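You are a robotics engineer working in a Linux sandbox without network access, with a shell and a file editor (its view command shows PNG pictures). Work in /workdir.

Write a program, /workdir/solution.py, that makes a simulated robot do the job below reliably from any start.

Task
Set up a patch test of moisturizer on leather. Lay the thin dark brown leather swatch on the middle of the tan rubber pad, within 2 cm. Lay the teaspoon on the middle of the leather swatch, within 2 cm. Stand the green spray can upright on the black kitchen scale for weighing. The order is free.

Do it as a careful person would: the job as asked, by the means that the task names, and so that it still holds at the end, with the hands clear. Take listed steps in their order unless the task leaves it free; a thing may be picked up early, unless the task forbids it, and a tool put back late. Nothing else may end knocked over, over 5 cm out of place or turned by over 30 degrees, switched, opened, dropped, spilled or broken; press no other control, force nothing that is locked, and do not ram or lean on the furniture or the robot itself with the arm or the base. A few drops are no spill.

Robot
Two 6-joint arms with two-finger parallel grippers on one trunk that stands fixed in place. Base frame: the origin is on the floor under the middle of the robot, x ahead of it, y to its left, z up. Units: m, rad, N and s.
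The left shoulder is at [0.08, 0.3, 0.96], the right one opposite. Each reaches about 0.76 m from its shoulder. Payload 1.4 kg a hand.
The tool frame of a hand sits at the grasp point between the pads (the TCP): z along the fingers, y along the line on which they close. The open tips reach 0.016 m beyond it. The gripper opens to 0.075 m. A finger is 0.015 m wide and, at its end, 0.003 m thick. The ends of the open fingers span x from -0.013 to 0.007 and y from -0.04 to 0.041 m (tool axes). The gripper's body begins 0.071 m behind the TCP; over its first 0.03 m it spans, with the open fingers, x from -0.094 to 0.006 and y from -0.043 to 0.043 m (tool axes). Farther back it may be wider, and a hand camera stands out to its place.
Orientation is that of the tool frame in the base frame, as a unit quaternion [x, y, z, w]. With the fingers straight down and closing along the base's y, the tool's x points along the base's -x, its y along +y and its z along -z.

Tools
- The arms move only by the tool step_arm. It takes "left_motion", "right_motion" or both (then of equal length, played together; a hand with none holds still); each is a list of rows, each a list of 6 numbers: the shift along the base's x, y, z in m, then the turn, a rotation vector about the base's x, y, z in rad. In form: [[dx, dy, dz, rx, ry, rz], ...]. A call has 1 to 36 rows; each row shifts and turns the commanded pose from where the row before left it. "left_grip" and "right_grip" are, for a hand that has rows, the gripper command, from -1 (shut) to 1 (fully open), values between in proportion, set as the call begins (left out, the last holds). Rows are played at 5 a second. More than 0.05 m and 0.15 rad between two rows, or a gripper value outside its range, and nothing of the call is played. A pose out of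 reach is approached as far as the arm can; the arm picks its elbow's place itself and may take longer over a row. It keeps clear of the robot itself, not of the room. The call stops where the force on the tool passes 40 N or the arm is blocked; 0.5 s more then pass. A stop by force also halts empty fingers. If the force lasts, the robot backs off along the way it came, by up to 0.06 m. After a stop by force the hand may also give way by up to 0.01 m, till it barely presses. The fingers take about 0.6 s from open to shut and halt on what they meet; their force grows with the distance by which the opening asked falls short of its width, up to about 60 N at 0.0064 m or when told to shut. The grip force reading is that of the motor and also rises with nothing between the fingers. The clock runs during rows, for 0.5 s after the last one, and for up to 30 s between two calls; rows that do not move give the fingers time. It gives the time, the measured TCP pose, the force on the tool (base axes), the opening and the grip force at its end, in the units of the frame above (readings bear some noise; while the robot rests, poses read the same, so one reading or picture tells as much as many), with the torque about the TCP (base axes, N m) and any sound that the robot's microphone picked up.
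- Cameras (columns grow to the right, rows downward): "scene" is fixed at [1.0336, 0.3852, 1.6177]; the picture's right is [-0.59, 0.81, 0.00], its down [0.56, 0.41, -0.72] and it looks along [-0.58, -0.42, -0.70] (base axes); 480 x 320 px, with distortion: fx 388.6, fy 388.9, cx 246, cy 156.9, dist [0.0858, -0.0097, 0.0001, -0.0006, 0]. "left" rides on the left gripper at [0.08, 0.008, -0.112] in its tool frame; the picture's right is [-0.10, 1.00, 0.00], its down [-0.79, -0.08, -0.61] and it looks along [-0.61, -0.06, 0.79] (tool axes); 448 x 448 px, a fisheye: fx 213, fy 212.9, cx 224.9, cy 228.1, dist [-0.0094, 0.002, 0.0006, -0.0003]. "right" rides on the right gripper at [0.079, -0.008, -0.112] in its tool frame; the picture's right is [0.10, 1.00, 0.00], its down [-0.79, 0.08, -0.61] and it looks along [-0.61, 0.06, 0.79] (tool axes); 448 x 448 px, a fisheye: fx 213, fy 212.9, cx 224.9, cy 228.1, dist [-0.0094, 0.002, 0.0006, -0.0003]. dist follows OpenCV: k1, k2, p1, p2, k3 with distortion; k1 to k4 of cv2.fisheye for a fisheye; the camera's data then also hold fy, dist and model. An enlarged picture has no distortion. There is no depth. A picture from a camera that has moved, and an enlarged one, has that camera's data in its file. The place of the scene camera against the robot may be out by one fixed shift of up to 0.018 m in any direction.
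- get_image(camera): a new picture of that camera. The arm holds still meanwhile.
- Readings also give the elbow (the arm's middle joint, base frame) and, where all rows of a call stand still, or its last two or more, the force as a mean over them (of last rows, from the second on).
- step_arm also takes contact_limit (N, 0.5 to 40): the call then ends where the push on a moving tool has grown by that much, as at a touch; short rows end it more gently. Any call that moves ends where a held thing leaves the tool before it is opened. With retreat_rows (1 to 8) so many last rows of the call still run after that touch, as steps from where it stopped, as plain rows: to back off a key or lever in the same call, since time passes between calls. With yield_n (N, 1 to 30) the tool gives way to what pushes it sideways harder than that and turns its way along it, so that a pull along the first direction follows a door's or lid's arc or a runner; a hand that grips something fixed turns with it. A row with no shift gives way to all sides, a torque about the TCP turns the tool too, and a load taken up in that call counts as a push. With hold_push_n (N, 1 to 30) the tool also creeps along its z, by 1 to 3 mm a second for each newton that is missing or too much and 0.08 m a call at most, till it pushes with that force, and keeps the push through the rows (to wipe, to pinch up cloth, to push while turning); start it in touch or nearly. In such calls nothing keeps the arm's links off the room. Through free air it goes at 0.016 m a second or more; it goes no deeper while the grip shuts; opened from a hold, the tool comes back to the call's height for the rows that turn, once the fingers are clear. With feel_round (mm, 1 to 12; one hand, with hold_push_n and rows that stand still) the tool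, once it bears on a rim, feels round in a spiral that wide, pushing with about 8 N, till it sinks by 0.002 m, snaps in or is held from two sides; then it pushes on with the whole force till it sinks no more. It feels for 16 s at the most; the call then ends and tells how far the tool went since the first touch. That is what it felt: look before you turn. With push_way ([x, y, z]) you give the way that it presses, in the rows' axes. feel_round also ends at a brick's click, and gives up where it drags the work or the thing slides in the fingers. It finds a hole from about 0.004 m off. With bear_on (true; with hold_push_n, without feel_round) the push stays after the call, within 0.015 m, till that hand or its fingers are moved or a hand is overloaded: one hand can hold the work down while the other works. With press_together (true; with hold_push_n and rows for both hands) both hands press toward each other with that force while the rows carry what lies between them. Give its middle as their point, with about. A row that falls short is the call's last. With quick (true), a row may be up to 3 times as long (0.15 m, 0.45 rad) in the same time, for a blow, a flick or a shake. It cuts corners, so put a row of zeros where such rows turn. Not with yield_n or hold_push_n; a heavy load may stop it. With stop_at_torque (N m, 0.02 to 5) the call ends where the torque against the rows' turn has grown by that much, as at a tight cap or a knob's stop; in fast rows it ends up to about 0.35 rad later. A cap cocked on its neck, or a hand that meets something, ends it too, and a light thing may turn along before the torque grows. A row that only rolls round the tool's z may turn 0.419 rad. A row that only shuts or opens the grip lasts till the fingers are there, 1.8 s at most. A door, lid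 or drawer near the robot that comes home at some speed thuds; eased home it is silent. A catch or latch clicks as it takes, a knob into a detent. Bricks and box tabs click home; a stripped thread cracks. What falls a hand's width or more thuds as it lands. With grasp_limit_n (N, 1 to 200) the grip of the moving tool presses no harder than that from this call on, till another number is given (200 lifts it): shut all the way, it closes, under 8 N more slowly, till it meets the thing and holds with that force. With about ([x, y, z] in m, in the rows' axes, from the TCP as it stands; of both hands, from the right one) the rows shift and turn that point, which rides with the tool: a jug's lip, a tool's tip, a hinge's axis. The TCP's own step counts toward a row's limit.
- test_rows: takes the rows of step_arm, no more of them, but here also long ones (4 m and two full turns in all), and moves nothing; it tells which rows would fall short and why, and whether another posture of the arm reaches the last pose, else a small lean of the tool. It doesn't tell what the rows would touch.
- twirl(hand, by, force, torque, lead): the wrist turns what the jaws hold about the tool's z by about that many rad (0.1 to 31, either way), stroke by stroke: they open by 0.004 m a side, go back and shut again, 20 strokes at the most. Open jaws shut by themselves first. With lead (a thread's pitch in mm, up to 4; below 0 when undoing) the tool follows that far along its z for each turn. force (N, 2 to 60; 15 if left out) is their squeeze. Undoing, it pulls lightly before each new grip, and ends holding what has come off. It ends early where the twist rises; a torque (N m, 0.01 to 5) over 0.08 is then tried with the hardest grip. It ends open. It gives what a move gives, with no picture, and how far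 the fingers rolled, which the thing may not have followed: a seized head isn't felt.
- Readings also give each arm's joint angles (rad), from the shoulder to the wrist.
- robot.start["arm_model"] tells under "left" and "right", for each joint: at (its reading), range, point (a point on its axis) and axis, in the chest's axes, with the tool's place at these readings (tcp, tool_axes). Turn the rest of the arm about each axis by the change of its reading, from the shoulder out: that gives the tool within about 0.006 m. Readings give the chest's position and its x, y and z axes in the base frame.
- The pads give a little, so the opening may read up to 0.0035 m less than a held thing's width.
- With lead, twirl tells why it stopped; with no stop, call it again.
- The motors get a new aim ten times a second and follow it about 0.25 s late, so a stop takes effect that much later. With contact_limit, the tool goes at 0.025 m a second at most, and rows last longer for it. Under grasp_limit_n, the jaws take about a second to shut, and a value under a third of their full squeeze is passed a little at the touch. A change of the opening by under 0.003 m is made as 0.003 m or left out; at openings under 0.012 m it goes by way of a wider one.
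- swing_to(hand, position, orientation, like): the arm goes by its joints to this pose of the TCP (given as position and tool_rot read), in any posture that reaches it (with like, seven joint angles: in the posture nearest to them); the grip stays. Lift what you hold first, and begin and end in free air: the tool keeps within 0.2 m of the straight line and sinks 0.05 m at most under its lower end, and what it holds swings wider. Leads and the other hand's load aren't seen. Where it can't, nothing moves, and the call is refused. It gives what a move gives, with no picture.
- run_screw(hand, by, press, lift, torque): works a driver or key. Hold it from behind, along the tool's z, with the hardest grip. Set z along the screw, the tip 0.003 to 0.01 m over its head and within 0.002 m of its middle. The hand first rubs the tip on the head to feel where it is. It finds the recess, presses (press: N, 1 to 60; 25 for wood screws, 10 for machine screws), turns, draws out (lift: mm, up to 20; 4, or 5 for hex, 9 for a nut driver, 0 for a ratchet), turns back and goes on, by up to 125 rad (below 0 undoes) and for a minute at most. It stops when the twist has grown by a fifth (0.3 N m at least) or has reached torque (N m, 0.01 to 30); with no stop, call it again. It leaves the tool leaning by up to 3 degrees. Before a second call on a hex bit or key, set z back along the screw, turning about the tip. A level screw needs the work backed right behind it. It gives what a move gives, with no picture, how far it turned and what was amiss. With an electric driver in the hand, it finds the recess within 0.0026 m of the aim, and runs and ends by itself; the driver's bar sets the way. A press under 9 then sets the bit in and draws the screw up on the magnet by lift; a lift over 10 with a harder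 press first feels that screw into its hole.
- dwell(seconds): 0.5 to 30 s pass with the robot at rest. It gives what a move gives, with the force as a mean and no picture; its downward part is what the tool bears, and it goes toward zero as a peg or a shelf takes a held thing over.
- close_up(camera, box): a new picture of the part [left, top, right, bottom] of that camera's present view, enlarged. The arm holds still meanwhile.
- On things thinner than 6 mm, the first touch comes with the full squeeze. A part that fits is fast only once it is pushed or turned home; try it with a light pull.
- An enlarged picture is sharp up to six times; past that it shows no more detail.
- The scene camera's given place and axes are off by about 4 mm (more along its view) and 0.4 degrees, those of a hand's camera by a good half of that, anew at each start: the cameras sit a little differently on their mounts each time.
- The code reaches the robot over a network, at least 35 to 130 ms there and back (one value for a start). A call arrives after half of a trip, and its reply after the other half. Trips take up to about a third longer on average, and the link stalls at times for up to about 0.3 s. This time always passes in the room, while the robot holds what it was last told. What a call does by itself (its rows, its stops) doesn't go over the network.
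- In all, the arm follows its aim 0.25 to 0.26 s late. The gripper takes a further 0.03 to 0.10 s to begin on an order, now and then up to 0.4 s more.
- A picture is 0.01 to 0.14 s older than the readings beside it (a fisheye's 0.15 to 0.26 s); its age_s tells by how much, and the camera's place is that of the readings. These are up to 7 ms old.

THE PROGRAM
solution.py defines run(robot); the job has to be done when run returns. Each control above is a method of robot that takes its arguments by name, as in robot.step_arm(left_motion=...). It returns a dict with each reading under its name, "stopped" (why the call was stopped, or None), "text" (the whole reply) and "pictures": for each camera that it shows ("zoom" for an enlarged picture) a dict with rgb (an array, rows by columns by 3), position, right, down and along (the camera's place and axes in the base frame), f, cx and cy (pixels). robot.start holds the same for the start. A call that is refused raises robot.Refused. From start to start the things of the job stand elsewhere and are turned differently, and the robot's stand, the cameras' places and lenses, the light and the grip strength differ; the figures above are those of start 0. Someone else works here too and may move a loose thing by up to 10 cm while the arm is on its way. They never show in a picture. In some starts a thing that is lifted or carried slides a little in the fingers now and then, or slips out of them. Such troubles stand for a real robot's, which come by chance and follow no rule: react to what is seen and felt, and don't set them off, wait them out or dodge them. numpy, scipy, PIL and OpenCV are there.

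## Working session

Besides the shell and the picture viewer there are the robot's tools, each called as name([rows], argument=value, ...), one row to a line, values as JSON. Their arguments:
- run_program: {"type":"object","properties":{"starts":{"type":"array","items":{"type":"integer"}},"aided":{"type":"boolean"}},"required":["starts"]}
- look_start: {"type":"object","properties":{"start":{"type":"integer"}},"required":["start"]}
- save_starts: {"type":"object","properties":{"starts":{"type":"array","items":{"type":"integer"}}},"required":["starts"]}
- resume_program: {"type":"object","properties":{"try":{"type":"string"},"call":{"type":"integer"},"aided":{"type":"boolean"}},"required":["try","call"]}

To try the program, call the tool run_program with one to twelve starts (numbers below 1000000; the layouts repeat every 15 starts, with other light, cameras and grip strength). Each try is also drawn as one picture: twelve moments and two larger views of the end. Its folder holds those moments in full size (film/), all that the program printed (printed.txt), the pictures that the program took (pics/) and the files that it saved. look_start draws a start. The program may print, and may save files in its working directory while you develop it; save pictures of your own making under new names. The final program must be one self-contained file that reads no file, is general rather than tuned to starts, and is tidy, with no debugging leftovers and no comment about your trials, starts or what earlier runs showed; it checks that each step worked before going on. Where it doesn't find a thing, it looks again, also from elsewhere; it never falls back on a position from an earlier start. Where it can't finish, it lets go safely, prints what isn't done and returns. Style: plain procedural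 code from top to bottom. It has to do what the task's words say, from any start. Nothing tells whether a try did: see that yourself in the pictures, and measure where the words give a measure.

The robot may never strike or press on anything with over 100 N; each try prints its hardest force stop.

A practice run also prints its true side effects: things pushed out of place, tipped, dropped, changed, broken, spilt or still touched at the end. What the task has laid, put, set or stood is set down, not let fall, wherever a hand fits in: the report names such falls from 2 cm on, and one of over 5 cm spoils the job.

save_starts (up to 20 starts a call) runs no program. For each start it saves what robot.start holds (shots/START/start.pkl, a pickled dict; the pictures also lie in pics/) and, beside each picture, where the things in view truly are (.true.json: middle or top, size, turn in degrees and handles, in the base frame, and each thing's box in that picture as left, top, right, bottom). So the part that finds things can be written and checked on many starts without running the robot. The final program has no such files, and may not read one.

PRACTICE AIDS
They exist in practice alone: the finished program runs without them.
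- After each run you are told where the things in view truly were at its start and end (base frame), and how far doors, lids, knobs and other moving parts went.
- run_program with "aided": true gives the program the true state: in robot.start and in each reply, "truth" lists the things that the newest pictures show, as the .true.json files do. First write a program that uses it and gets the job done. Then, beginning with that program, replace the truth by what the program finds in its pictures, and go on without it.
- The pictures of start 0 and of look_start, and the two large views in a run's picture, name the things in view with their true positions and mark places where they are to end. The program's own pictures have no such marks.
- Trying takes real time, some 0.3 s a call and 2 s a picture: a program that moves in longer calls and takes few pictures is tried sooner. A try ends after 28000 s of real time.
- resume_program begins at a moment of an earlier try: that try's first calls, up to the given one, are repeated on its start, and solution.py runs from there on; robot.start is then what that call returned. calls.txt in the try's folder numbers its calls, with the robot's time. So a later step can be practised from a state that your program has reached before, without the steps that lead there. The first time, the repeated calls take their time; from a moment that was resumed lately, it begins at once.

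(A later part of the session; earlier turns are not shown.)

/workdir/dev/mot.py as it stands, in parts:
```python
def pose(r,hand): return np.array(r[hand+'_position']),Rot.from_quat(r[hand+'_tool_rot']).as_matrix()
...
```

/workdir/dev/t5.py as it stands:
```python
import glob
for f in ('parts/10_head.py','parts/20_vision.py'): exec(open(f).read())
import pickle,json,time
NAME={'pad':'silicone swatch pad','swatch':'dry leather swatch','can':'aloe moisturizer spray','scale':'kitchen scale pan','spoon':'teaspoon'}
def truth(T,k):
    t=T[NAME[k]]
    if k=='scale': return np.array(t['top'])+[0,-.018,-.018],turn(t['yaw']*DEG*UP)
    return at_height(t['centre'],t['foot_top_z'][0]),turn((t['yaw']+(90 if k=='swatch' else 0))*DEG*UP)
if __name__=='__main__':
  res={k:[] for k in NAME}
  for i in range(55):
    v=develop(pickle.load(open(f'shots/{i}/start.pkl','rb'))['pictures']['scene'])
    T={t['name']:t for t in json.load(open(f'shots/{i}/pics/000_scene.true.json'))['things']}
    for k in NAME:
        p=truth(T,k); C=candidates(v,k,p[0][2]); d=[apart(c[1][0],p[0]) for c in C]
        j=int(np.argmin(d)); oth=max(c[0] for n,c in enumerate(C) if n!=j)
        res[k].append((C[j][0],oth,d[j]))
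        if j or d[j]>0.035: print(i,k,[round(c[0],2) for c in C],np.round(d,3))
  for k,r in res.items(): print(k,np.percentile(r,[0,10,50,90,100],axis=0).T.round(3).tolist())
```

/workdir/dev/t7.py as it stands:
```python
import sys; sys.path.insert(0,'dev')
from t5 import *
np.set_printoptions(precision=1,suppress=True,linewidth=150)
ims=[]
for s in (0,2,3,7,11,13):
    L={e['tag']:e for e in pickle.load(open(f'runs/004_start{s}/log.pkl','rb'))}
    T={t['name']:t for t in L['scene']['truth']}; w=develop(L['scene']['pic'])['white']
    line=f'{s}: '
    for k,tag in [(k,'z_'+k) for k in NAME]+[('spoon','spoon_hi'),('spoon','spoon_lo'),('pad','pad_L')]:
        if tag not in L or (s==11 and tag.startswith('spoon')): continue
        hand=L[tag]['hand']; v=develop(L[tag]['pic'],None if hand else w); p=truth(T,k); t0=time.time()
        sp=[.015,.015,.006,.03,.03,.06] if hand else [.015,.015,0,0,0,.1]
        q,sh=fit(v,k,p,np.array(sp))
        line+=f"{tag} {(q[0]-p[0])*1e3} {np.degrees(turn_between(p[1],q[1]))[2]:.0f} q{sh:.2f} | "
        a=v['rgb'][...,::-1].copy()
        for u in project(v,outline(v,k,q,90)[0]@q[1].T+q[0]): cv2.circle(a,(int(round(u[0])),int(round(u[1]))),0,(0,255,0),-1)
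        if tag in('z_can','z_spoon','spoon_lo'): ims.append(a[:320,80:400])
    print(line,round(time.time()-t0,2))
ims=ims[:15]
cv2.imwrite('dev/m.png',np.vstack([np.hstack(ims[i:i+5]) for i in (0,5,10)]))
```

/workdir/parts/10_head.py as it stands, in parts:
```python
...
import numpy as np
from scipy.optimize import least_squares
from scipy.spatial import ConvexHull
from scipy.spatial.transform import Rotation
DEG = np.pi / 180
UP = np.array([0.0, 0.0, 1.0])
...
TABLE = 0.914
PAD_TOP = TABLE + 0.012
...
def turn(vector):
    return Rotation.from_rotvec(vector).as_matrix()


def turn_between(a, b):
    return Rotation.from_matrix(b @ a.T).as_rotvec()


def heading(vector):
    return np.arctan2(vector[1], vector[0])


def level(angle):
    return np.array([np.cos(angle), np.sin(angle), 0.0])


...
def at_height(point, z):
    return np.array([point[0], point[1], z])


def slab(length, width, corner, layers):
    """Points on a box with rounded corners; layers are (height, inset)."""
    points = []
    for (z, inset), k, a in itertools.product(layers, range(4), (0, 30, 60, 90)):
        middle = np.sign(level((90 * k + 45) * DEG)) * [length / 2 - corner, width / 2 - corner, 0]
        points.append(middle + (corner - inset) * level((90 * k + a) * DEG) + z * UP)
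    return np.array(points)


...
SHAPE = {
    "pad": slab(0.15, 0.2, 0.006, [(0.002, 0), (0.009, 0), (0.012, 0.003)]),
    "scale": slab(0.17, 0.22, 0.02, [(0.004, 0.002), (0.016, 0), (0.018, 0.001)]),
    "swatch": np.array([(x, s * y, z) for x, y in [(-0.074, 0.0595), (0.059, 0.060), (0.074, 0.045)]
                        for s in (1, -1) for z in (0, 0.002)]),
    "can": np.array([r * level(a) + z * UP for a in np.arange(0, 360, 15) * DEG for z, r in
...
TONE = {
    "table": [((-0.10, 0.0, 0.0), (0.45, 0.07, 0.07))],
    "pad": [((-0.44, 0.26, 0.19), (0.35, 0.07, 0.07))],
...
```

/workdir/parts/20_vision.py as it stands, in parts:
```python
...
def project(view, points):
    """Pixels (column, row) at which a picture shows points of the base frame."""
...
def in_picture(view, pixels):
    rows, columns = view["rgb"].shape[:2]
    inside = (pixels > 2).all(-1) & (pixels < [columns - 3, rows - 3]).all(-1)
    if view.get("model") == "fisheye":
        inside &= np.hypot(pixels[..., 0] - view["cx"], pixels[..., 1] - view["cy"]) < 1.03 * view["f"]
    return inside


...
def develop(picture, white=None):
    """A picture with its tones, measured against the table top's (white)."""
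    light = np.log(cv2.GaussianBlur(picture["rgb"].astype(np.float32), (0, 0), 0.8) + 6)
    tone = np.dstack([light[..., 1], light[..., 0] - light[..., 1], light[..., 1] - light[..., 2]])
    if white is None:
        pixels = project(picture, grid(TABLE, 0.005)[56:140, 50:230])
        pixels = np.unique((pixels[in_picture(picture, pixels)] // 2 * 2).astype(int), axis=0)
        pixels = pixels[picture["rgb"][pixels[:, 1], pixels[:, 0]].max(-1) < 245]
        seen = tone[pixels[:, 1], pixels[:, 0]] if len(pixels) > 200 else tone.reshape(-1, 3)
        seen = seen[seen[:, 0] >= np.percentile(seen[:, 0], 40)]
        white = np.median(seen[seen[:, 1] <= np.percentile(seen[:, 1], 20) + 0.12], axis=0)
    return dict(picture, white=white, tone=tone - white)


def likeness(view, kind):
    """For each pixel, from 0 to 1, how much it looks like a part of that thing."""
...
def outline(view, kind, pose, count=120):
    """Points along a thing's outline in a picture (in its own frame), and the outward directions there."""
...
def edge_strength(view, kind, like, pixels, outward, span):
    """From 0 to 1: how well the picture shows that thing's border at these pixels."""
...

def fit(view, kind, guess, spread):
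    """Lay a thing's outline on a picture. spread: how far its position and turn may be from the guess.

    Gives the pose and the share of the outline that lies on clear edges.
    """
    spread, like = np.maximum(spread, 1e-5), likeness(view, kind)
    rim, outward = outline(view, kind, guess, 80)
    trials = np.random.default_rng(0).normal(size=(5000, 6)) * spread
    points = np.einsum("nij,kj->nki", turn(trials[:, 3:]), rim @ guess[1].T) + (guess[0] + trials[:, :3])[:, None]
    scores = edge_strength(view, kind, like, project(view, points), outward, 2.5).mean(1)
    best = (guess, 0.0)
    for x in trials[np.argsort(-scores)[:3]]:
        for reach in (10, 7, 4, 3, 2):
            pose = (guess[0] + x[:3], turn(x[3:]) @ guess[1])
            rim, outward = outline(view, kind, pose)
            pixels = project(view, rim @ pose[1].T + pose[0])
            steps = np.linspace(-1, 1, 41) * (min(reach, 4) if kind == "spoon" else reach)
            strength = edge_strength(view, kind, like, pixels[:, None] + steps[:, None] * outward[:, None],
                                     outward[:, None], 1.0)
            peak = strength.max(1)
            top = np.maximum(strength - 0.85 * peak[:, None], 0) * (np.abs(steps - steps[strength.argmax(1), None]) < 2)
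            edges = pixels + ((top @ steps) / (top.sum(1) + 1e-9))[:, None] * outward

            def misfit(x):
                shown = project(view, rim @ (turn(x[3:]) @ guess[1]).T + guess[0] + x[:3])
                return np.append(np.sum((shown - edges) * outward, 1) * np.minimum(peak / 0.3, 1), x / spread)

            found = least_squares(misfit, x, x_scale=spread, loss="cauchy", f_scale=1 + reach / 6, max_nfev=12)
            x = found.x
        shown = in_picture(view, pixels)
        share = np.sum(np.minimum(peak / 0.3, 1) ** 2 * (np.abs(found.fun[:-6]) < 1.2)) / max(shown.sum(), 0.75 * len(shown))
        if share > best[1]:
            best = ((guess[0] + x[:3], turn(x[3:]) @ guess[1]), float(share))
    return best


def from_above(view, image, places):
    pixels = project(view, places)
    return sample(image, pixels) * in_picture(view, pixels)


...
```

View /workdir/dev/m.png

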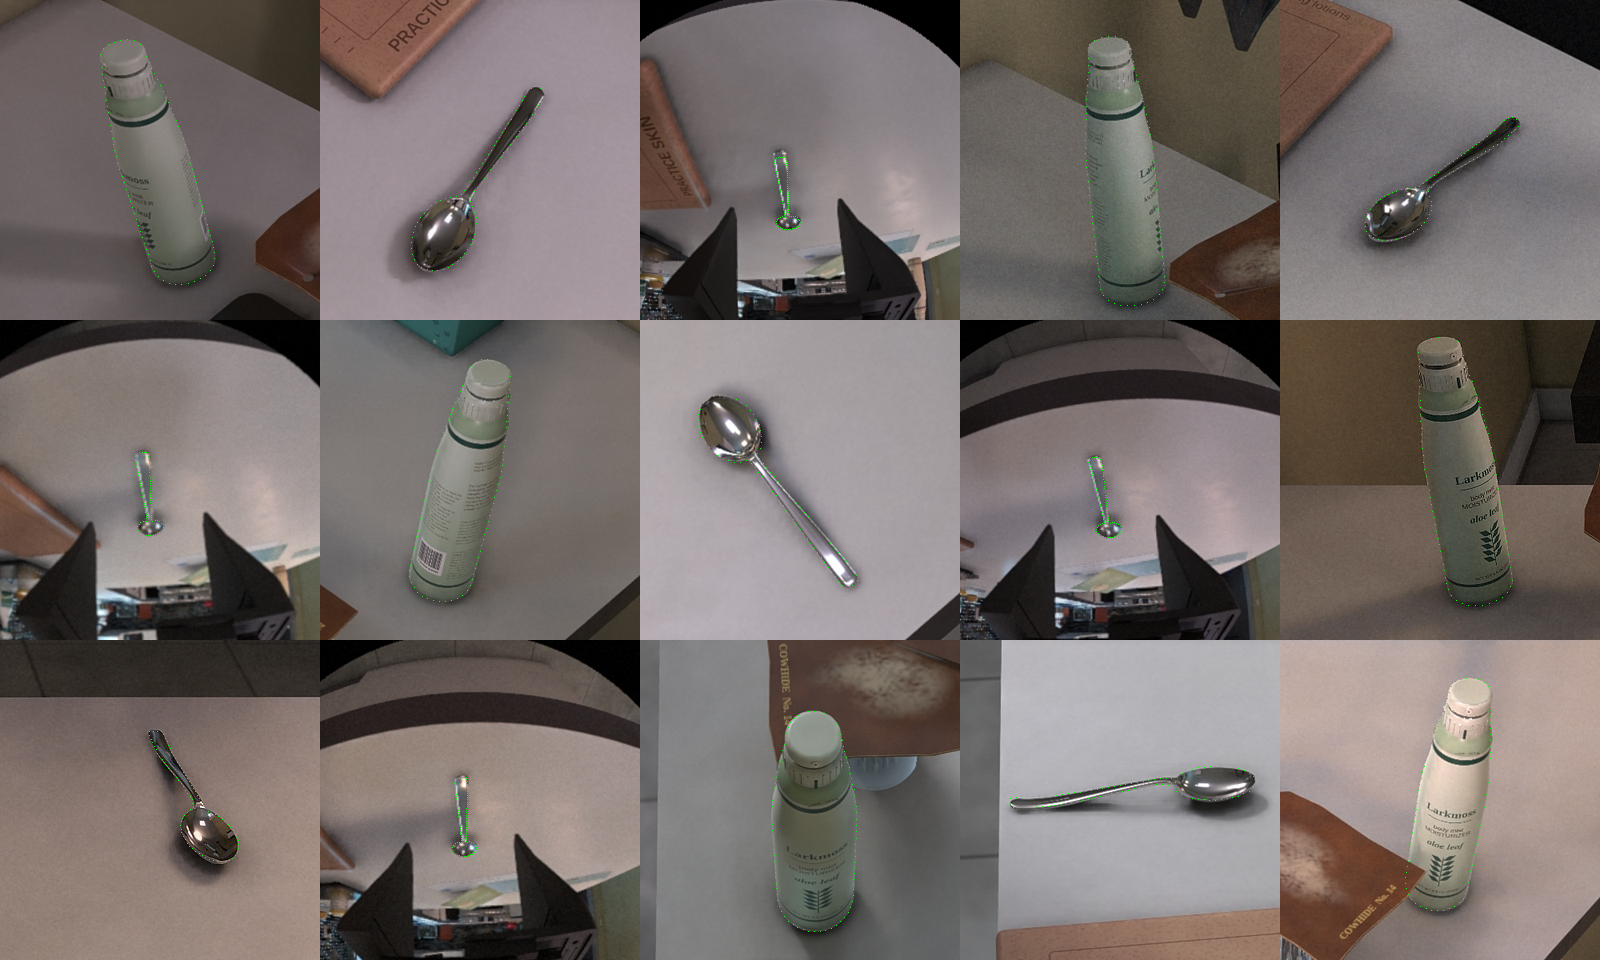

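```bash
cd /workdir; python3 - <<'E'
s=open('parts/20_vision.py').read()
i=s.index('def fit('); j=s.index('def from_above')
s=s[:i]+'''def fit(view, kind, guess, spread):
    """Lay a thing's outline on a picture. spread: how far its position and turn may be from the guess.

    Gives the pose and the share of the outline that lies on clear edges.
    """
    spread, like = np.array(spread, float), likeness(view, kind)

    def shown(rim, changes):
        points = np.einsum("nij,kj->nki", turn(changes[:, 3:] * spread[3:]), rim @ guess[1].T)
        return project(view, points + (guess[0] + changes[:, :3] * spread[:3])[:, None])

    rim, outward = outline(view, kind, guess, 80)
    trials = np.random.default_rng(0).normal(size=(6000, 6))
    scores = edge_strength(view, kind, like, shown(rim, trials), outward, 2.5).mean(1) - 0.003 * (trials ** 2).sum(1)
    slack = max(1.2, 0.0015 * view["f"] / np.linalg.norm(guess[0] - view["position"]))
    best = (guess, 0.0)
    for x in trials[np.argsort(-scores)[:6]]:
        for reach in (4, 4, 3, 3, 2, 2) if kind == "spoon" else (12, 9, 6, 4, 3, 3):
            rim, outward = outline(view, kind, (guess[0] + x[:3] * spread[:3], turn(x[3:] * spread[3:]) @ guess[1]))
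            pixels = shown(rim, x + np.vstack([np.zeros(6), 0.01 * np.eye(6)]))
            slope = np.sum((pixels[1:] - pixels[0]) * outward, -1).T / 0.01
            steps = np.linspace(-reach, reach, 41)
            strength = edge_strength(view, kind, like, pixels[0][:, None] + steps[:, None] * outward[:, None],
                                     outward[:, None], 1.0)
            clear = np.minimum(strength.max(1) / 0.3, 1) ** 2
            crest = np.maximum(strength - 0.85 * strength.max(1, keepdims=True), 0)
            crest *= np.abs(steps - steps[strength.argmax(1), None]) < 2
            miss, change = crest @ steps / (crest.sum(1) + 1e-9), np.zeros(6)
            for _ in range(4):
                weight = 0.2 * clear / (1 + ((miss - slope @ change) / (0.5 + reach / 4)) ** 2)
                change = np.linalg.solve(slope.T * weight @ slope + np.eye(6), slope.T @ (weight * miss) - x)
            x = x + change
        on_edge = clear * (np.abs(miss - slope @ change) < slack)
        share = on_edge.sum() / max(in_picture(view, pixels[0]).sum(), 0.75 * len(rim))
        if share > best[1] and np.abs(x).max() < 5:
            best = ((guess[0] + x[:3] * spread[:3], turn(x[3:] * spread[3:]) @ guess[1]), float(share))
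    return best


'''+s[j:]
s=s.replace('''    return dict(picture, white=white, tone=tone - white)
''','''    tone = tone - white
    tone[..., 1:] *= np.clip((255 - picture["rgb"].max(-1, keepdims=True)) / 12, 0, 1)
    return dict(picture, white=white, tone=tone)
''')
open('parts/20_vision.py','w').write(s)
s=open('parts/10_head.py').read()
s=s.replace("from scipy.optimize import least_squares\n","").replace('"table": [((-0.10, 0.0, 0.0), (0.45, 0.07, 0.07))]','"table": [((0.0, 0.0, 0.0), (0.5, 0.07, 0.07))]')
s=s.replace('''    return Rotation.from_rotvec(vector).as_matrix()
''','''    """The rotation matrix of a rotation vector, or of each in a list."""
    vector = np.asarray(vector, float)
    return cv2.Rodrigues(vector)[0] if vector.ndim == 1 else Rotation.from_rotvec(vector).as_matrix()
''')
s=s.replace('''def slab(''','''def join(a, b):
    """Pose b, given in the frame of pose a, in the frame that a is given in."""
    return a[0] + a[1] @ b[0], a[1] @ b[1]


def inverse(a):
    return -a[1].T @ a[0], a[1].T


def moved(pose, shift):
    return pose[0] + shift, pose[1]


def backed(pose, back, up=0.0):
    """A tool pose drawn back along its fingers, and raised."""
    return moved(pose, up * UP - back * pose[1][:, 2])


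def pointing(yaw, pitch, roll=0.0):
    """Tool axes with the fingers toward yaw, dipped by pitch; at roll 0 they close level."""
    return turn(yaw * UP) @ turn([0, np.pi / 2 + pitch, 0]) @ turn(roll * UP)


def slab(''')
open('parts/10_head.py','w').write(s)
s=open('dev/t7.py').read()
s=s.replace("[.015,.015,.006,.03,.03,.06] if hand else [.015,.015,0,0,0,.1]","[.012,.012,.006,.03,.03,.05] if hand else [.015,.015,.01,0,0,.1]")
s=s.replace("        line+=","        if not hand: q=(q[0]+(q[0]-v['position'])*(p[0][2]-q[0][2])/(q[0]-v['position'])[2],q[1])\n        line+=").replace("        a=v[","        continue\n        a=v[").replace("ims=ims[:15]","sys.exit()")
open('dev/t7.py','w').write(s)
E
python3 dev/t7.py; python3 - <<'E'
import pickle
for e in pickle.load(open('/workdir/runs/004_start11/log.pkl','rb')):
    print(e['tag'],[t['centre'] for t in e['truth'] if t['name']=='teaspoon'],e['read'].get('left_position'))
E
```

```text
0: z_pad [4.1 3.3 0. ] 0 q1.00 | z_swatch [5.1 4.4 0. ] 0 q0.94 | z_can [6.5 4.4 0. ] 2 q0.81 | z_scale [3.4 2.6 0. ] 1 q0.79 | z_spoon [4. 4. 0.] 1 q1.00 | spoon_hi [24.7 -4.7  4. ] -2 q0.78 | spoon_lo [ 7.2 -1.9  7.8] -1 q0.93 | pad_L [ 11.  -11.    5.7] -2 q1.00 |  0.11
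2: z_pad [6.4 8.8 0. ] 0 q0.97 | z_swatch [ 7.5 10.   0. ] 0 q0.93 | z_can [ 9.  10.6  0. ] -1 q0.80 | z_scale [4.4 7.6 0. ] 1 q0.88 | z_spoon [6.1 8.4 0. ] 1 q1.00 | spoon_hi [-1.1  1.3 -4.2] -1 q0.77 | spoon_lo [-2.   1.7 -2.8] -0 q0.99 | pad_L [-1.3  1.5 -2.5] -1 q1.00 |  0.11
3: z_pad [ 8.  12.6  0. ] 0 q0.99 | z_swatch [ 8.1 13.4  0. ] 0 q0.89 | z_can [ 9.  14.5  0. ] 4 q0.89 | z_scale [10.  12.6  0. ] -0 q0.76 | z_spoon [ 6.7 11.8  0. ] 0 q1.00 | spoon_hi [ 8.9  0.2 -1.1] 1 q0.81 | spoon_lo [ 7.5 -1.6 -0.7] 1 q0.98 | pad_L [ 7.1 -4.8 -0.7] 1 q1.00 |  0.11
7: z_pad [-11.7  15.7   0. ] -0 q0.95 | z_swatch [-11.3  14.8   0. ] -0 q0.96 | z_can [-6.9 15.7  0. ] -0 q0.84 | z_scale [-6.3 13.3  0. ] -1 q0.68 | z_spoon [-10.2  15.5   0. ] -0 q1.00 | spoon_hi [  1.7 -10.2  -4.4] -4 q0.85 | spoon_lo [ 4.5 -4.8 -2.5] -3 q0.96 |  0.1
11: z_pad [ 7. 17.  0.] 0 q0.68 | z_swatch [ 8.  13.1  0. ] 1 q0.82 | z_can [ 9.  12.6  0. ] -1 q0.92 | z_scale [ 8.  15.5  0. ] -0 q0.96 | z_spoon [ 6.4 11.6  0. ] -0 q1.00 | pad_L [ 5.8 -4.7 -8.4] -1 q1.00 |  0.11
13: z_pad [-5.2 -6.2  0. ] 0 q1.00 | z_swatch [-3.2 -5.9  0. ] 0 q0.96 | z_can [-2.2 -6.   0. ] -1 q0.88 | z_scale [-1.1 -6.   0. ] 0 q0.87 | z_spoon [ -6.6 -17.6   0. ] 12 q0.91 | spoon_hi [ 0.9 -5.6 -8.2] -0 q0.74 | spoon_lo [ 3.8 -4.8 -9. ] -0 q0.97 | pad_L [-1.4 -0.9 -8.2] -1 q1.00 |  0.12
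scene [[0.526, 0.309, 0.921]] None
z_can [[0.526, 0.309, 0.921]] None
z_swatch [[0.526, 0.309, 0.921]] None
z_pad [[0.526, 0.309, 0.921]] None
z_spoon [[0.526, 0.309, 0.921]] None
z_scale [[0.526, 0.309, 0.921]] None
spoon_hi [[0.526, 0.309, 0.921]] [0.43, 0.3065, 1.0304]
spoon_lo [[0.546, 0.394, 0.921]] [0.4803, 0.3072, 0.9673]
pad_L [[0.546, 0.394, 0.921]] [0.5009, 0.1477, 1.0548]
```

```bash
cd /workdir; cat > parts/30_arm.py <<'E'

# ---------------------------------------------------------------- the arms

BASE = {"left": np.array([0.06, 0.3, 0.96]), "right": np.array([0.06, -0.3, 0.96])}
SHOULDER, UPPER_ARM, FOREARM, WRIST, ELBOW_BEND = 0.02, 0.264, 0.2522, 0.0738, 0.2395
WRIST_TO_TCP = np.array([0.044, 0.0, 0.167])
LOWEST = np.array([-2.5, -1.5, ELBOW_BEND + 0.1, -1.535, -1.535, -2.05])
HIGHEST = np.array([2.5, 2.05, 3.05, 1.535, 1.535, 2.05])
OPEN = 0.075
TIP = 0.016

# Balls (x, y, z, radius) that cover the gripper's body and the camera on its stalk, in tool axes.
HAND_BALLS = [(x, y, -0.085, 0.022) for x in (-0.012, -0.044, -0.076) for y in (-0.026, 0, 0.026)] + [
    (-0.044, 0, -0.13, 0.035), (-0.044, 0, -0.167, 0.035), (0.005, 0, -0.118, 0.01), (0.03, 0, -0.118, 0.01),
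    (0.055, 0, -0.118, 0.01), (0.083, 0, -0.117, 0.018)]

reading = {}  # the robot's latest readings
bias = {}  # for each hand: the shift and the turn from its pose as read to its pose as seen
world = {}  # the pose at which each thing was last seen
load = {}  # for a hand that holds a thing: its kind and its pose in tool axes


class Setback(Exception):
    """A step did not go as planned, and has to be begun again."""


def tool(hand):
    shift, twist = bias[hand]
    return (np.array(reading[hand + "_position"]) + shift,
            twist @ Rotation.from_quat(reading[hand + "_tool_rot"]).as_matrix())


def gap(hand):
    return reading[hand + "_finger_gap"]


def joints(hand, pose):
    """The six joint angles for a tool pose; None where it is too far away."""
    axes = bias[hand][1].T @ pose[1]
    wrist = pose[0] - bias[hand][0] - axes @ WRIST_TO_TCP - BASE[hand]
    swing = heading(wrist)
    flat = turn(-swing * UP) @ axes
    pitch = np.arctan2(-flat[2, 2], flat[0, 2])
    out = np.hypot(wrist[0], wrist[1]) - SHOULDER - WRIST * np.cos(pitch)
    up = wrist[2] + WRIST * np.sin(pitch)
    cosine = (out ** 2 + up ** 2 - UPPER_ARM ** 2 - FOREARM ** 2) / (2 * UPPER_ARM * FOREARM)
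    if abs(cosine) > 1:
        return None
    fold = np.arccos(cosine)
    lean = np.arctan2(out, up) - np.arctan2(FOREARM * np.sin(fold), UPPER_ARM + FOREARM * cosine)
    return np.array([swing, lean, fold + ELBOW_BEND, np.pi / 2 + pitch - lean - fold - ELBOW_BEND,
                     np.arcsin(np.clip(flat[1, 2], -1, 1)), np.arctan2(flat[1, 0], flat[1, 1])])


def posture(hand, q):
    """The tool pose for joint angles, and balls (x, y, z, radius) that cover the arm up to the wrist."""
    swing = turn(q[0] * UP)
    shoulder = BASE[hand] + bias[hand][0] + swing @ [SHOULDER, 0, 0]
    elbow = shoulder + swing @ turn([0, q[1], 0]) @ UP * UPPER_ARM
    knuckle = elbow + swing @ turn([0, q[1] + q[2] - ELBOW_BEND, 0]) @ UP * FOREARM
    link = swing @ turn([0, q[1] + q[2] + q[3], 0])
    wrist = knuckle + link @ UP * WRIST
    axes = link @ turn([-q[4], 0, 0]) @ turn(q[5] * UP)
    points = [*np.linspace(shoulder, elbow, 5)[2:], *np.linspace(elbow, knuckle, 6)[1:], wrist - 0.06 * link[:, 0]]
    return (wrist + axes @ WRIST_TO_TCP, bias[hand][1] @ axes), np.c_[points, np.full(len(points), 0.04)]


def arm_balls(hand, q, opening, held=None):
    """Balls that cover an arm, its hand and what it holds."""
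    pose, arm = posture(hand, q)
    balls = HAND_BALLS + [(x, side * (opening / 2 + y), z, radius) for side in (1, -1) for x, y, z, radius in
                          [(-0.002, 0, 0.011, 0.006), (-0.006, 0.002, -0.012, 0.009),
                           (-0.012, 0.006, -0.035, 0.013), (-0.022, 0.008, -0.056, 0.016)]]
    if held:
        cover = {"can": [(0, 0, z, 0.026) for z in (0.026, 0.07, 0.115, 0.16, 0.2)],
                 "swatch": [(x, y, 0, 0.004) for x in np.linspace(-0.07, 0.07, 7) for y in np.linspace(-0.056, 0.056, 6)],
                 "spoon": [(x, 0, 0.012, 0.012) for x in (-0.06, -0.03, 0.03, 0.06)]}[held[0]]
        balls = balls + [(*(held[1][0] + held[1][1] @ ball[:3]), ball[3]) for ball in cover]
    balls = np.array(balls)
    return np.vstack([arm, np.c_[balls[:, :3] @ pose[1].T + pose[0], balls[:, 3]]])


def obstacles(hand, without=()):
    """Upright blocks to keep clear of. Rows: x, y, yaw, half length, half width, rounding, bottom, top."""
    wall = min([-0.62] + [pose[0][1] - 0.1 for pose in world.values()])
    blocks = [(0, wall - 1, 0, 3, 1, 0, 0, 3), (-0.05, 0, 0, 0, 0, 0.06, 0, 3), (-1.25, 0, 0, 1, 3, 0, 0, 3)]
    if "table" not in without:
        blocks.append((0, 0, 0, 3, 3, 0, 0, TABLE))
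    sizes = {"pad": (0.075, 0.1, 0, 0.012), "scale": (0.085, 0.11, 0, 0.018), "swatch": (0.074, 0.06, 0, 0.003),
             "spoon": (0.06, 0, 0.015, 0.014), "pot": (0, 0, 0.037, 0.095), "can": (0, 0, 0.026, 0.225)}
    for kind, (place, axes) in world.items():
        if kind in without:
            continue
        if kind == "can" and axes[2, 2] < 0.7:
            blocks.append((*(place + 0.11 * axes[:, 2])[:2], heading(axes[:, 2]), 0.09, 0, 0.026, 0, place[2] + 0.026))
        else:
            blocks.append((*place[:2], heading(axes[:, 0]), *sizes[kind][:3], place[2], place[2] + sizes[kind][3]))
    other = "left" if hand == "right" else "right"
    blocks += [(x, y, 0, 0, 0, r, z - r, z + r) for x, y, z, r in arm_balls(other, present_joints(other), OPEN)]
    return np.array(blocks, float)


def present_joints(hand):
    q = reading[hand + "_joint angles"]
    found = joints(hand, tool(hand))
    return found if found is not None else np.array([heading(tool(hand)[0] - BASE[hand]), q[1], q[3], q[4], 0, 0])


def clearance(balls, blocks):
    dx, dy = balls[:, 0, None] - blocks[:, 0], balls[:, 1, None] - blocks[:, 1]
    cos, sin = np.cos(blocks[:, 2]), np.sin(blocks[:, 2])
    aside = np.hypot(np.maximum(np.abs(dx * cos + dy * sin) - blocks[:, 3], 0),
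                     np.maximum(np.abs(dy * cos - dx * sin) - blocks[:, 4], 0)) - blocks[:, 5]
    over = np.maximum(blocks[:, 6] - balls[:, 2, None], balls[:, 2, None] - blocks[:, 7])
    distance = np.hypot(np.maximum(aside, 0), np.maximum(over, 0)) + np.minimum(np.maximum(aside, over), 0)
    return float((distance - balls[:, 3, None]).min())


def room(hand, poses, blocks, opening, held=None):
    """The least room at these tool poses, to obstacles and to the joints' ends; below 0 where one fails."""
    angles = [joints(hand, pose) for pose in poses]
    if any(q is None for q in angles):
        return -1.0
    spare = 0.15 * min(np.minimum(q - LOWEST, HIGHEST - q).min() for q in angles)
    return spare if spare < 0 else min(spare, *(clearance(arm_balls(hand, q, opening, held), blocks) for q in angles))


def play(robot, hand, poses, opening=None, still=1, **options):
    """Lead the tool through poses. Gives why it was stopped, or None."""
    poses = [tool(hand)] + list(poses)
    rows = [[*map(float, b[0] - a[0]), *map(float, turn_between(a[1], b[1]))] for a, b in zip(poses, poses[1:])]
    rows += [[0.0] * 6] * still
    if opening is not None:
        options[hand + "_grip"] = float(2 * opening / OPEN - 1)
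    for first in range(0, len(rows), 36):
        reading.update(robot.step_arm(**{hand + "_motion": rows[first:first + 36]}, **options))
        if reading["stopped"]:
            break
    return reading["stopped"]


def straight(start, end, step):
    twist = turn_between(start[1], end[1])
    count = int(max(np.linalg.norm(end[0] - start[0]) / step, np.linalg.norm(twist) / min(5 * step, 0.12))) + 1
    return [(start[0] + (end[0] - start[0]) * t, turn(twist * t) @ start[1]) for t in np.arange(1, count + 1) / count]


def move(robot, hand, pose, step=0.015, within=0.003, opening=None):
    """Go straight to a pose, and make up for what the soft joints fall short."""
    for _ in range(3):
        stopped = play(robot, hand, straight(tool(hand), pose, step), opening)
        if stopped:
            raise Setback(f"the {hand} arm was stopped: {stopped}")
        if np.linalg.norm(tool(hand)[0] - pose[0]) < within:
            return
    if np.linalg.norm(tool(hand)[0] - pose[0]) > 0.015 + within:
        raise Setback(f"the {hand} arm does not get where it should")


def route(hand, goal, opening):
    """Joint angles along a short way to the goal that keeps clear of everything known."""
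    start, held = present_joints(hand), load.get(hand)
    blocks = obstacles(hand, held[:1] if held else ())

    def way(*stops):
        return np.vstack([np.linspace(a, b, int(np.abs(b - a).max() / 0.04) + 2)[1:] for a, b in zip(stops, stops[1:])])

    def shortfall(path):
        """How far the way comes nearer to things than it should; at its ends it may be as near as they are."""
        steps = np.arange(len(path))
        wanted = np.minimum(0.04, np.minimum(ends[0] + 0.002 * steps, ends[1] + 0.002 * steps[::-1]) - 0.004)
        return max(need - clearance(arm_balls(hand, q, opening, held), blocks) for q, need in zip(path, wanted))

    ends = [clearance(arm_balls(hand, q, opening, held), blocks) for q in (start, goal)]
    drawn_back = [np.array([0, -a, b, a - b + c, 0, 0]) for a, b, c in
                  [(0.2, 0, 0), (0.3, 0.4, 0), (0.5, 0.3, 0), (0.6, 0.8, 0), (0.9, 0.8, 0), (0.4, 0, -0.4)]]
    drawn_back = [np.zeros(6)] + drawn_back
    paths = [way(start, goal)] + [way(start, *np.clip([start + a, goal + b], LOWEST + 0.05, HIGHEST - 0.05), goal)
                                  for a, b in itertools.product(drawn_back, repeat=2)]
    rng = np.random.default_rng(0)
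    paths += [way(start, np.clip((start + goal) / 2 + rng.normal(size=6) * [0.3, 0.4, 0.4, 0.4, 0.2, 0], LOWEST + 0.05,
                                 HIGHEST - 0.05), goal) for _ in range(60)]
    best = (np.inf, None)
    for path in sorted(paths, key=len):
        best = min(best, (shortfall(path), path), key=lambda pair: pair[0])
        if best[0] <= 0:
            break
    if best[0] > max(0.0, min(*ends, 0.04) - 0.008):
        raise Setback(f"no clear way for the {hand} arm")
    return best[1]


def travel(robot, hand, pose, opening=None):
    """Go to a pose through free air."""
    goal, poses = joints(hand, pose), [tool(hand)]
    if goal is None:
        raise Setback(f"out of the {hand} arm's reach")
    path = [posture(hand, q)[0] for q in route(hand, goal, max(gap(hand), opening or 0))]
    step = 0.02 if hand in load else 0.04
    for here, ahead in zip(path, path[1:] + [None]):
        if (ahead is None or np.linalg.norm(ahead[0] - poses[-1][0]) > step
                or np.linalg.norm(turn_between(poses[-1][1], ahead[1])) > 0.11):
            poses += straight(poses[-1], here, step)
    stopped = play(robot, hand, poses[1:], opening)
    if stopped:
        raise Setback(f"the {hand} arm was stopped: {stopped}")
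    if np.linalg.norm(tool(hand)[0] - pose[0]) > 0.006:
        move(robot, hand, pose, within=0.006)

E
cat > parts/40_plan.py <<'E'

# ---------------------------------------------------------------- choosing grips

SWATCH_DIP, SWATCH_LETGO_DIP = 14 * DEG, 24 * DEG
CAN_GRIP_HEIGHT = 0.118


def best_of(options, what):
    """The option with the highest worth, from (room, liking, option); room counts up to 0.025."""
    options = [(min(spare, 0.025) + liking, option) for spare, liking, option in options if spare > 0.002]
    if not options:
        raise Setback(f"no way to {what}")
    return max(options, key=lambda pair: pair[0])


def awkward(hand, pose):
    """A small cost for a wrist that is bent sideways."""
    q = joints(hand, pose)
    return 0.0 if q is None else 0.005 * abs(q[4])


def yaws_toward(hand, place, step=10):
    return heading(place - BASE[hand]) + np.arange(-60, 61, step) * DEG


def swatch_laying(in_hand, yaw):
    """Tool poses that lay the held swatch on the pad's middle: far edge down, near edge down, fingers out."""
    laid = (at_height(world["pad"][0], PAD_TOP), turn(yaw * UP))
    flat = join(laid, inverse(in_hand))
    ahead = level(heading(flat[1][:, 2]))
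    hinge = np.cross(UP, ahead)
    far = laid[0] + ahead * (SHAPE["swatch"] @ laid[1].T @ ahead).max()
    dip = turn(SWATCH_DIP * hinge)
    leaning = (far + dip @ (flat[0] - far), dip @ flat[1])
    axes = pointing(heading(ahead), SWATCH_LETGO_DIP, np.sign(flat[1][2, 1]) * np.pi / 2)
    low = (at_height(flat[0] - 0.004 * ahead, PAD_TOP + 0.022), axes)
    return leaning, low, moved(low, -0.05 * ahead)


def plan_swatch_laying(hand, in_hand):
    """The worth of the best way to lay the held swatch, and the swatch's yaw for it."""
    blocks, options = obstacles(hand, ("swatch", "pad")), []
    ahead = heading(in_hand[1][2])
    for yaw in yaws_toward(hand, world["pad"][0]) - ahead:
        leaning, low, out = swatch_laying(in_hand, yaw)
        spare = min(room(hand, [moved(leaning, 0.02 * UP), moved(leaning, 0.07 * UP)], blocks, 0, ("swatch", in_hand)),
                    room(hand, [moved(pose, 0.01 * UP) for pose in (low, out)] + [moved(out, 0.1 * UP)], blocks, 0.02))
        askew = abs(np.cos(yaw - heading(world["pad"][1][:, 0])))
        options.append((spare, -awkward(hand, leaning) - 0.003 * askew, yaw))
    return best_of(options, "lay the swatch on the pad")


def plan_swatch_grip():
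    """The hand and the tool pose, in the swatch's frame, to take it by its faces where it overhangs."""
    swatch, options = world["swatch"], []
    sides = ConvexHull(SHAPE["swatch"][:, :2]).equations
    for hand in BASE:
        blocks = obstacles(hand, ("swatch", "pot"))
        for roll in (np.pi / 2, -np.pi / 2):
            grips = []
            for yaw, aside in itertools.product(yaws_toward(hand, swatch[0]), (-0.03, 0, 0.03)):
                ahead = swatch[1].T @ level(yaw)
                tip = aside * np.cross(UP, ahead) - np.sqrt(0.056 ** 2 - aside ** 2) * ahead
                inside = -(sides[:, :2] @ tip[:2] + sides[:, 2])
                depth = min(d / -(n @ ahead[:2]) for n, d in zip(sides[:, :2], inside) if n @ ahead[:2] < -1e-6)
                if depth < 0.022 or inside.min() < 0.016:
                    continue
                grip = (tip - (TIP + max(depth - 0.032, 0)) * ahead + 0.001 * UP, pointing(heading(ahead), 0, roll))
                pose = join(swatch, grip)
                spare = min(room(hand, [pose, backed(pose, 0.06), backed(pose, 0, 0.05)], blocks, 0.06),
                            room(hand, [backed(pose, 0.06, 0.05)], blocks, 0) - 0.005)
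                grips.append((spare, -awkward(hand, pose) + 0.3 * min(depth, 0.03) - 0.05 * abs(aside), grip))
            try:
                worth, grip = best_of(grips, "grip the swatch")
                options.append((1, worth + plan_swatch_laying(hand, inverse(grip))[0], (hand, grip)))
            except Setback:
                continue
    return best_of(options, "take the swatch to the pad")[1]


def scale_pan():
    """The middle of the weighing pan. The scale's display is at its -y end."""
    return join(world["scale"], (np.array([0, 0.018, 0.018]), np.eye(3)))[0]


def plan_can_standing(hand, in_hand):
    """The worth of the best way to stand the held can on the scale, and the tool pose for it."""
    blocks, options = obstacles(hand, ("can", "scale")), []
    upright = turn(np.cross(in_hand[1][:, 2], UP)) 
    for dx, dy in itertools.product(np.arange(-0.04, 0.041, 0.01), (-0.032, -0.016, 0, 0.016, 0.032)):
        foot = scale_pan() + world["scale"][1] @ [dx, dy, 0]
        for yaw in heading(foot - BASE[hand]) + np.arange(-30, 31, 7.5) * DEG:
            pose = join((foot, turn((yaw - heading(in_hand[1][2])) * UP)), inverse(in_hand))
            spare = room(hand, [pose, moved(pose, 0.025 * UP), backed(pose, 0.06, 0.02)], blocks, OPEN)
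            options.append((spare, -awkward(hand, pose) - 0.3 * np.hypot(dx, dy) ** 2 / 0.05, pose))
    return best_of(options, "stand the can on the scale")


def plan_can_grip():
    """The hand and the tool pose, in the can's frame, to take it round its body."""
    can, options = world["can"], []
    for hand, pitch in itertools.product(BASE, np.array([0, 4, 8, 12, 16]) * DEG):
        blocks, grips = obstacles(hand, ("can",)), []
        for yaw in yaws_toward(hand, can[0]):
            pose = (can[0] + CAN_GRIP_HEIGHT * UP, pointing(yaw, pitch))
            path = [moved(pose, -back * level(yaw)) for back in (0, 0.05, 0.1)] + [moved(pose, 0.04 * UP)]
            grips.append((room(hand, path, blocks, OPEN), -awkward(hand, pose), join(inverse(can), pose)))
        try:
            worth, grip = best_of(grips, "grip the can")
            options.append((1, worth + plan_can_standing(hand, inverse(grip))[0], (hand, grip)))
        except Setback:
            continue
    return best_of(options, "take the can to the scale")[1]


def plan_spoon_laying(hand, in_hand):
    """The worth of the best way to lay the held spoon on the swatch's middle, and the tool pose for it."""
    blocks, options = obstacles(hand, ("spoon", "swatch", "pad", "table")), []
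    for yaw in np.arange(0, 360, 10) * DEG:
        pose = join((world["swatch"][0] + 0.002 * UP, turn(yaw * UP)), inverse(in_hand))
        spare = room(hand, [pose, backed(pose, 0.03, 0.04)], blocks, 0.03, ("spoon", in_hand))
        across = abs(np.sin(yaw - heading(world["swatch"][1][:, 0])))
        options.append((spare, -awkward(hand, pose) - 0.012 * max(across - 0.5, 0), pose))
    return best_of(options, "lay the spoon on the swatch")


def plan_spoon_grip():
    """The hand and the tool pose, in the spoon's frame, to pinch the arch of its handle."""
    spoon, options = world["spoon"], []
    for hand, pitch, yaw, roll in itertools.product(BASE, np.arange(45, 91, 5) * DEG, (0, np.pi), (0, np.pi)):
        axes = pointing(yaw, pitch, roll)
        grip = (np.array([-0.004, 0, 0.002]) - TIP * axes[:, 2], axes)
        pose = join(spoon, grip)
        spare = room(hand, [pose, backed(pose, 0.03, 0.04)], obstacles(hand, ("spoon", "swatch", "pad", "table")), 0.04)
        try:
            if spare > 0:
                liking = plan_spoon_laying(hand, inverse(grip))[0] - awkward(hand, pose) - 0.01 * abs(pitch - 70 * DEG)
                options.append((spare, liking, (hand, grip)))
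        except Setback:
            continue
    return best_of(options, "take the spoon to the swatch")[1]

E
cat > dev/t8.py <<'E'
import sys; sys.path.insert(0,'dev')
from t5 import *
for f in ('parts/30_arm.py','parts/40_plan.py'): exec(open(f).read())
np.set_printoptions(precision=3,suppress=True,linewidth=150)
def setq(h,q):
    p=posture(h,np.array(q))[0]; reading[h+'_position']=p[0]; reading[h+'_tool_rot']=Rotation.from_matrix(p[1]).as_quat(); reading[h+'_joint angles']=[0]*7
for i in range(15):
    T={t['name']:t for t in json.load(open(f'shots/{i}/pics/000_scene.true.json'))['things']}
    for h in BASE: bias[h]=(np.zeros(3),np.eye(3)); setq(h,[0.5 if h=='left' else -0.2,-0.35,1.75,1.2,0,0])
    for k in NAME: world[k]=truth(T,k)
    world['pot']=(at_height(world['swatch'][0],TABLE),np.eye(3)); t0=time.time(); s=f'{i}: '
    try:
        h,g=plan_swatch_grip(); w,y=plan_swatch_laying(h,inverse(g)); P=swatch_laying(inverse(g),y)[0]
        s+=f"sw {h} {g[0][:2]} yaw {heading(g[1][:,2])/DEG:.0f} cam{'L' if np.cross(g[1][:,2],g[1][:,0])[2]>0 else 'R'} lay {heading(P[1][:,2])/DEG:.0f} w{w:.3f} |"
        world['swatch']=(at_height(world['pad'][0],PAD_TOP),turn(y*UP))
        h,g=plan_can_grip(); w,P=plan_can_standing(h,inverse(g)); G=join(world['can'],g)
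        s+=f" can {h} yaw {heading(G[1][:,2])/DEG:.0f} pitch {-np.arcsin(G[1][2,2])/DEG:.0f} put {(P[0]-scale_pan())[:2]} {heading(P[1][:,2])/DEG:.0f} w{w:.3f} room {room(h,[P,moved(P,.025*UP)],obstacles(h,('can','scale')),OPEN):.3f}|"
        world['can']=join(P,inverse(g))
        h,g=plan_spoon_grip(); w,P=plan_spoon_laying(h,inverse(g))
        s+=f" spoon {h} pitch {-np.arcsin(g[1][2,2])/DEG:.0f} put {heading(P[1][:,2])/DEG:.0f} w{w:.3f}"
    except Setback as e: s+=str(e)
    print(s,f'{time.time()-t0:.1f}s')
E
python3 dev/t8.py
```

```text
0: sw left [-0.061  0.041] yaw -34 camR lay -13 w0.021 | can right yaw 6 pitch 4 put [-0.01  -0.032] 42 w0.016 room 0.027| spoon left pitch 60 put -10 w0.024 0.7s
1: sw left [-0.057  0.049] yaw -41 camR lay -21 w0.022 | can right yaw -6 pitch 4 put [-0.03  -0.016] 42 w0.014 room 0.025| spoon left pitch 55 put -10 w0.024 0.7s
2: sw left [-0.061  0.045] yaw -36 camR lay -24 w0.023 | can right yaw 2 pitch 16 put [0. 0.] 15 w0.025 room 0.047| spoon left pitch 65 put -10 w0.024 1.7s
3: sw right [-0.061 -0.039] yaw 33 camR lay 41 w0.024 | can right yaw 3 pitch 4 put [-0.01  -0.032] 42 w0.016 room 0.028| spoon left pitch 65 put -20 w0.025 0.7s
4: sw left [-0.061  0.045] yaw -36 camR lay -36 w0.021 | can left yaw -58 pitch 4 put [-0.01  0.  ] -34 w0.024 room 0.043| spoon left pitch 70 put -30 w0.025 1.6s
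5: sw right [-0.052 -0.05 ] yaw 44 camL lay 41 w0.023 | can right yaw -5 pitch 16 put [0. 0.] 35 w0.023 room 0.031| spoon left pitch 70 put -30 w0.025 1.5s
6: sw left [-0.061  0.045] yaw -36 camR lay -39 w0.019 | can right yaw 1 pitch 4 put [0. 0.] 18 w0.025 room 0.043| spoon left pitch 70 put -30 w0.025 1.6s
7: sw left [-0.061  0.044] yaw -36 camR lay -37 w0.023 | can right yaw -13 pitch -0 put [-0.04  0.  ] 1 w0.014 room 0.035| spoon left pitch 50 put -30 w0.025 0.4s
8: sw left [-0.057  0.049] yaw -41 camR lay -18 w0.024 | can right yaw -9 pitch -0 put [-0.04  -0.016] 24 w0.011 room 0.024| spoon left pitch 55 put -10 w0.024 0.4s
9: sw left [-0.06   0.049] yaw -39 camL lay -18 w0.024 | can right yaw -0 pitch 4 put [-0.01  0.  ] 40 w0.022 room 0.028| spoon left pitch 70 put 0 w0.025 0.7s
10: sw left [-0.061  0.041] yaw -34 camL lay -31 w0.024 | can right yaw 4 pitch 4 put [-0.03  -0.032] 42 w0.011 room 0.027| spoon left pitch 65 put -20 w0.025 0.6s
11: sw left [-0.057  0.049] yaw -41 camL lay -29 w0.023 | can right yaw 2 pitch 4 put [-0.03  -0.032] 33 w0.011 room 0.027| spoon left pitch 65 put -20 w0.025 0.6s
12: sw left [-0.061  0.041] yaw -34 camR lay -1 w0.022 | can right yaw -3 pitch 4 put [-0.02  -0.032] 42 w0.014 room 0.028| spoon left pitch 60 put 10 w0.024 0.6s
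13: sw left [-0.053  0.049] yaw -43 camR lay -32 w0.022 | can left yaw -55 pitch 4 put [0. 0.] -30 w0.025 room 0.043| spoon left pitch 70 put -20 w0.025 2.0s
14: sw left [-0.053  0.049] yaw -42 camR lay -27 w0.023 | can right yaw -23 pitch 16 put [0.01 0.  ] 14 w0.024 room 0.053| spoon left pitch 65 put -10 w0.024 1.5s
```

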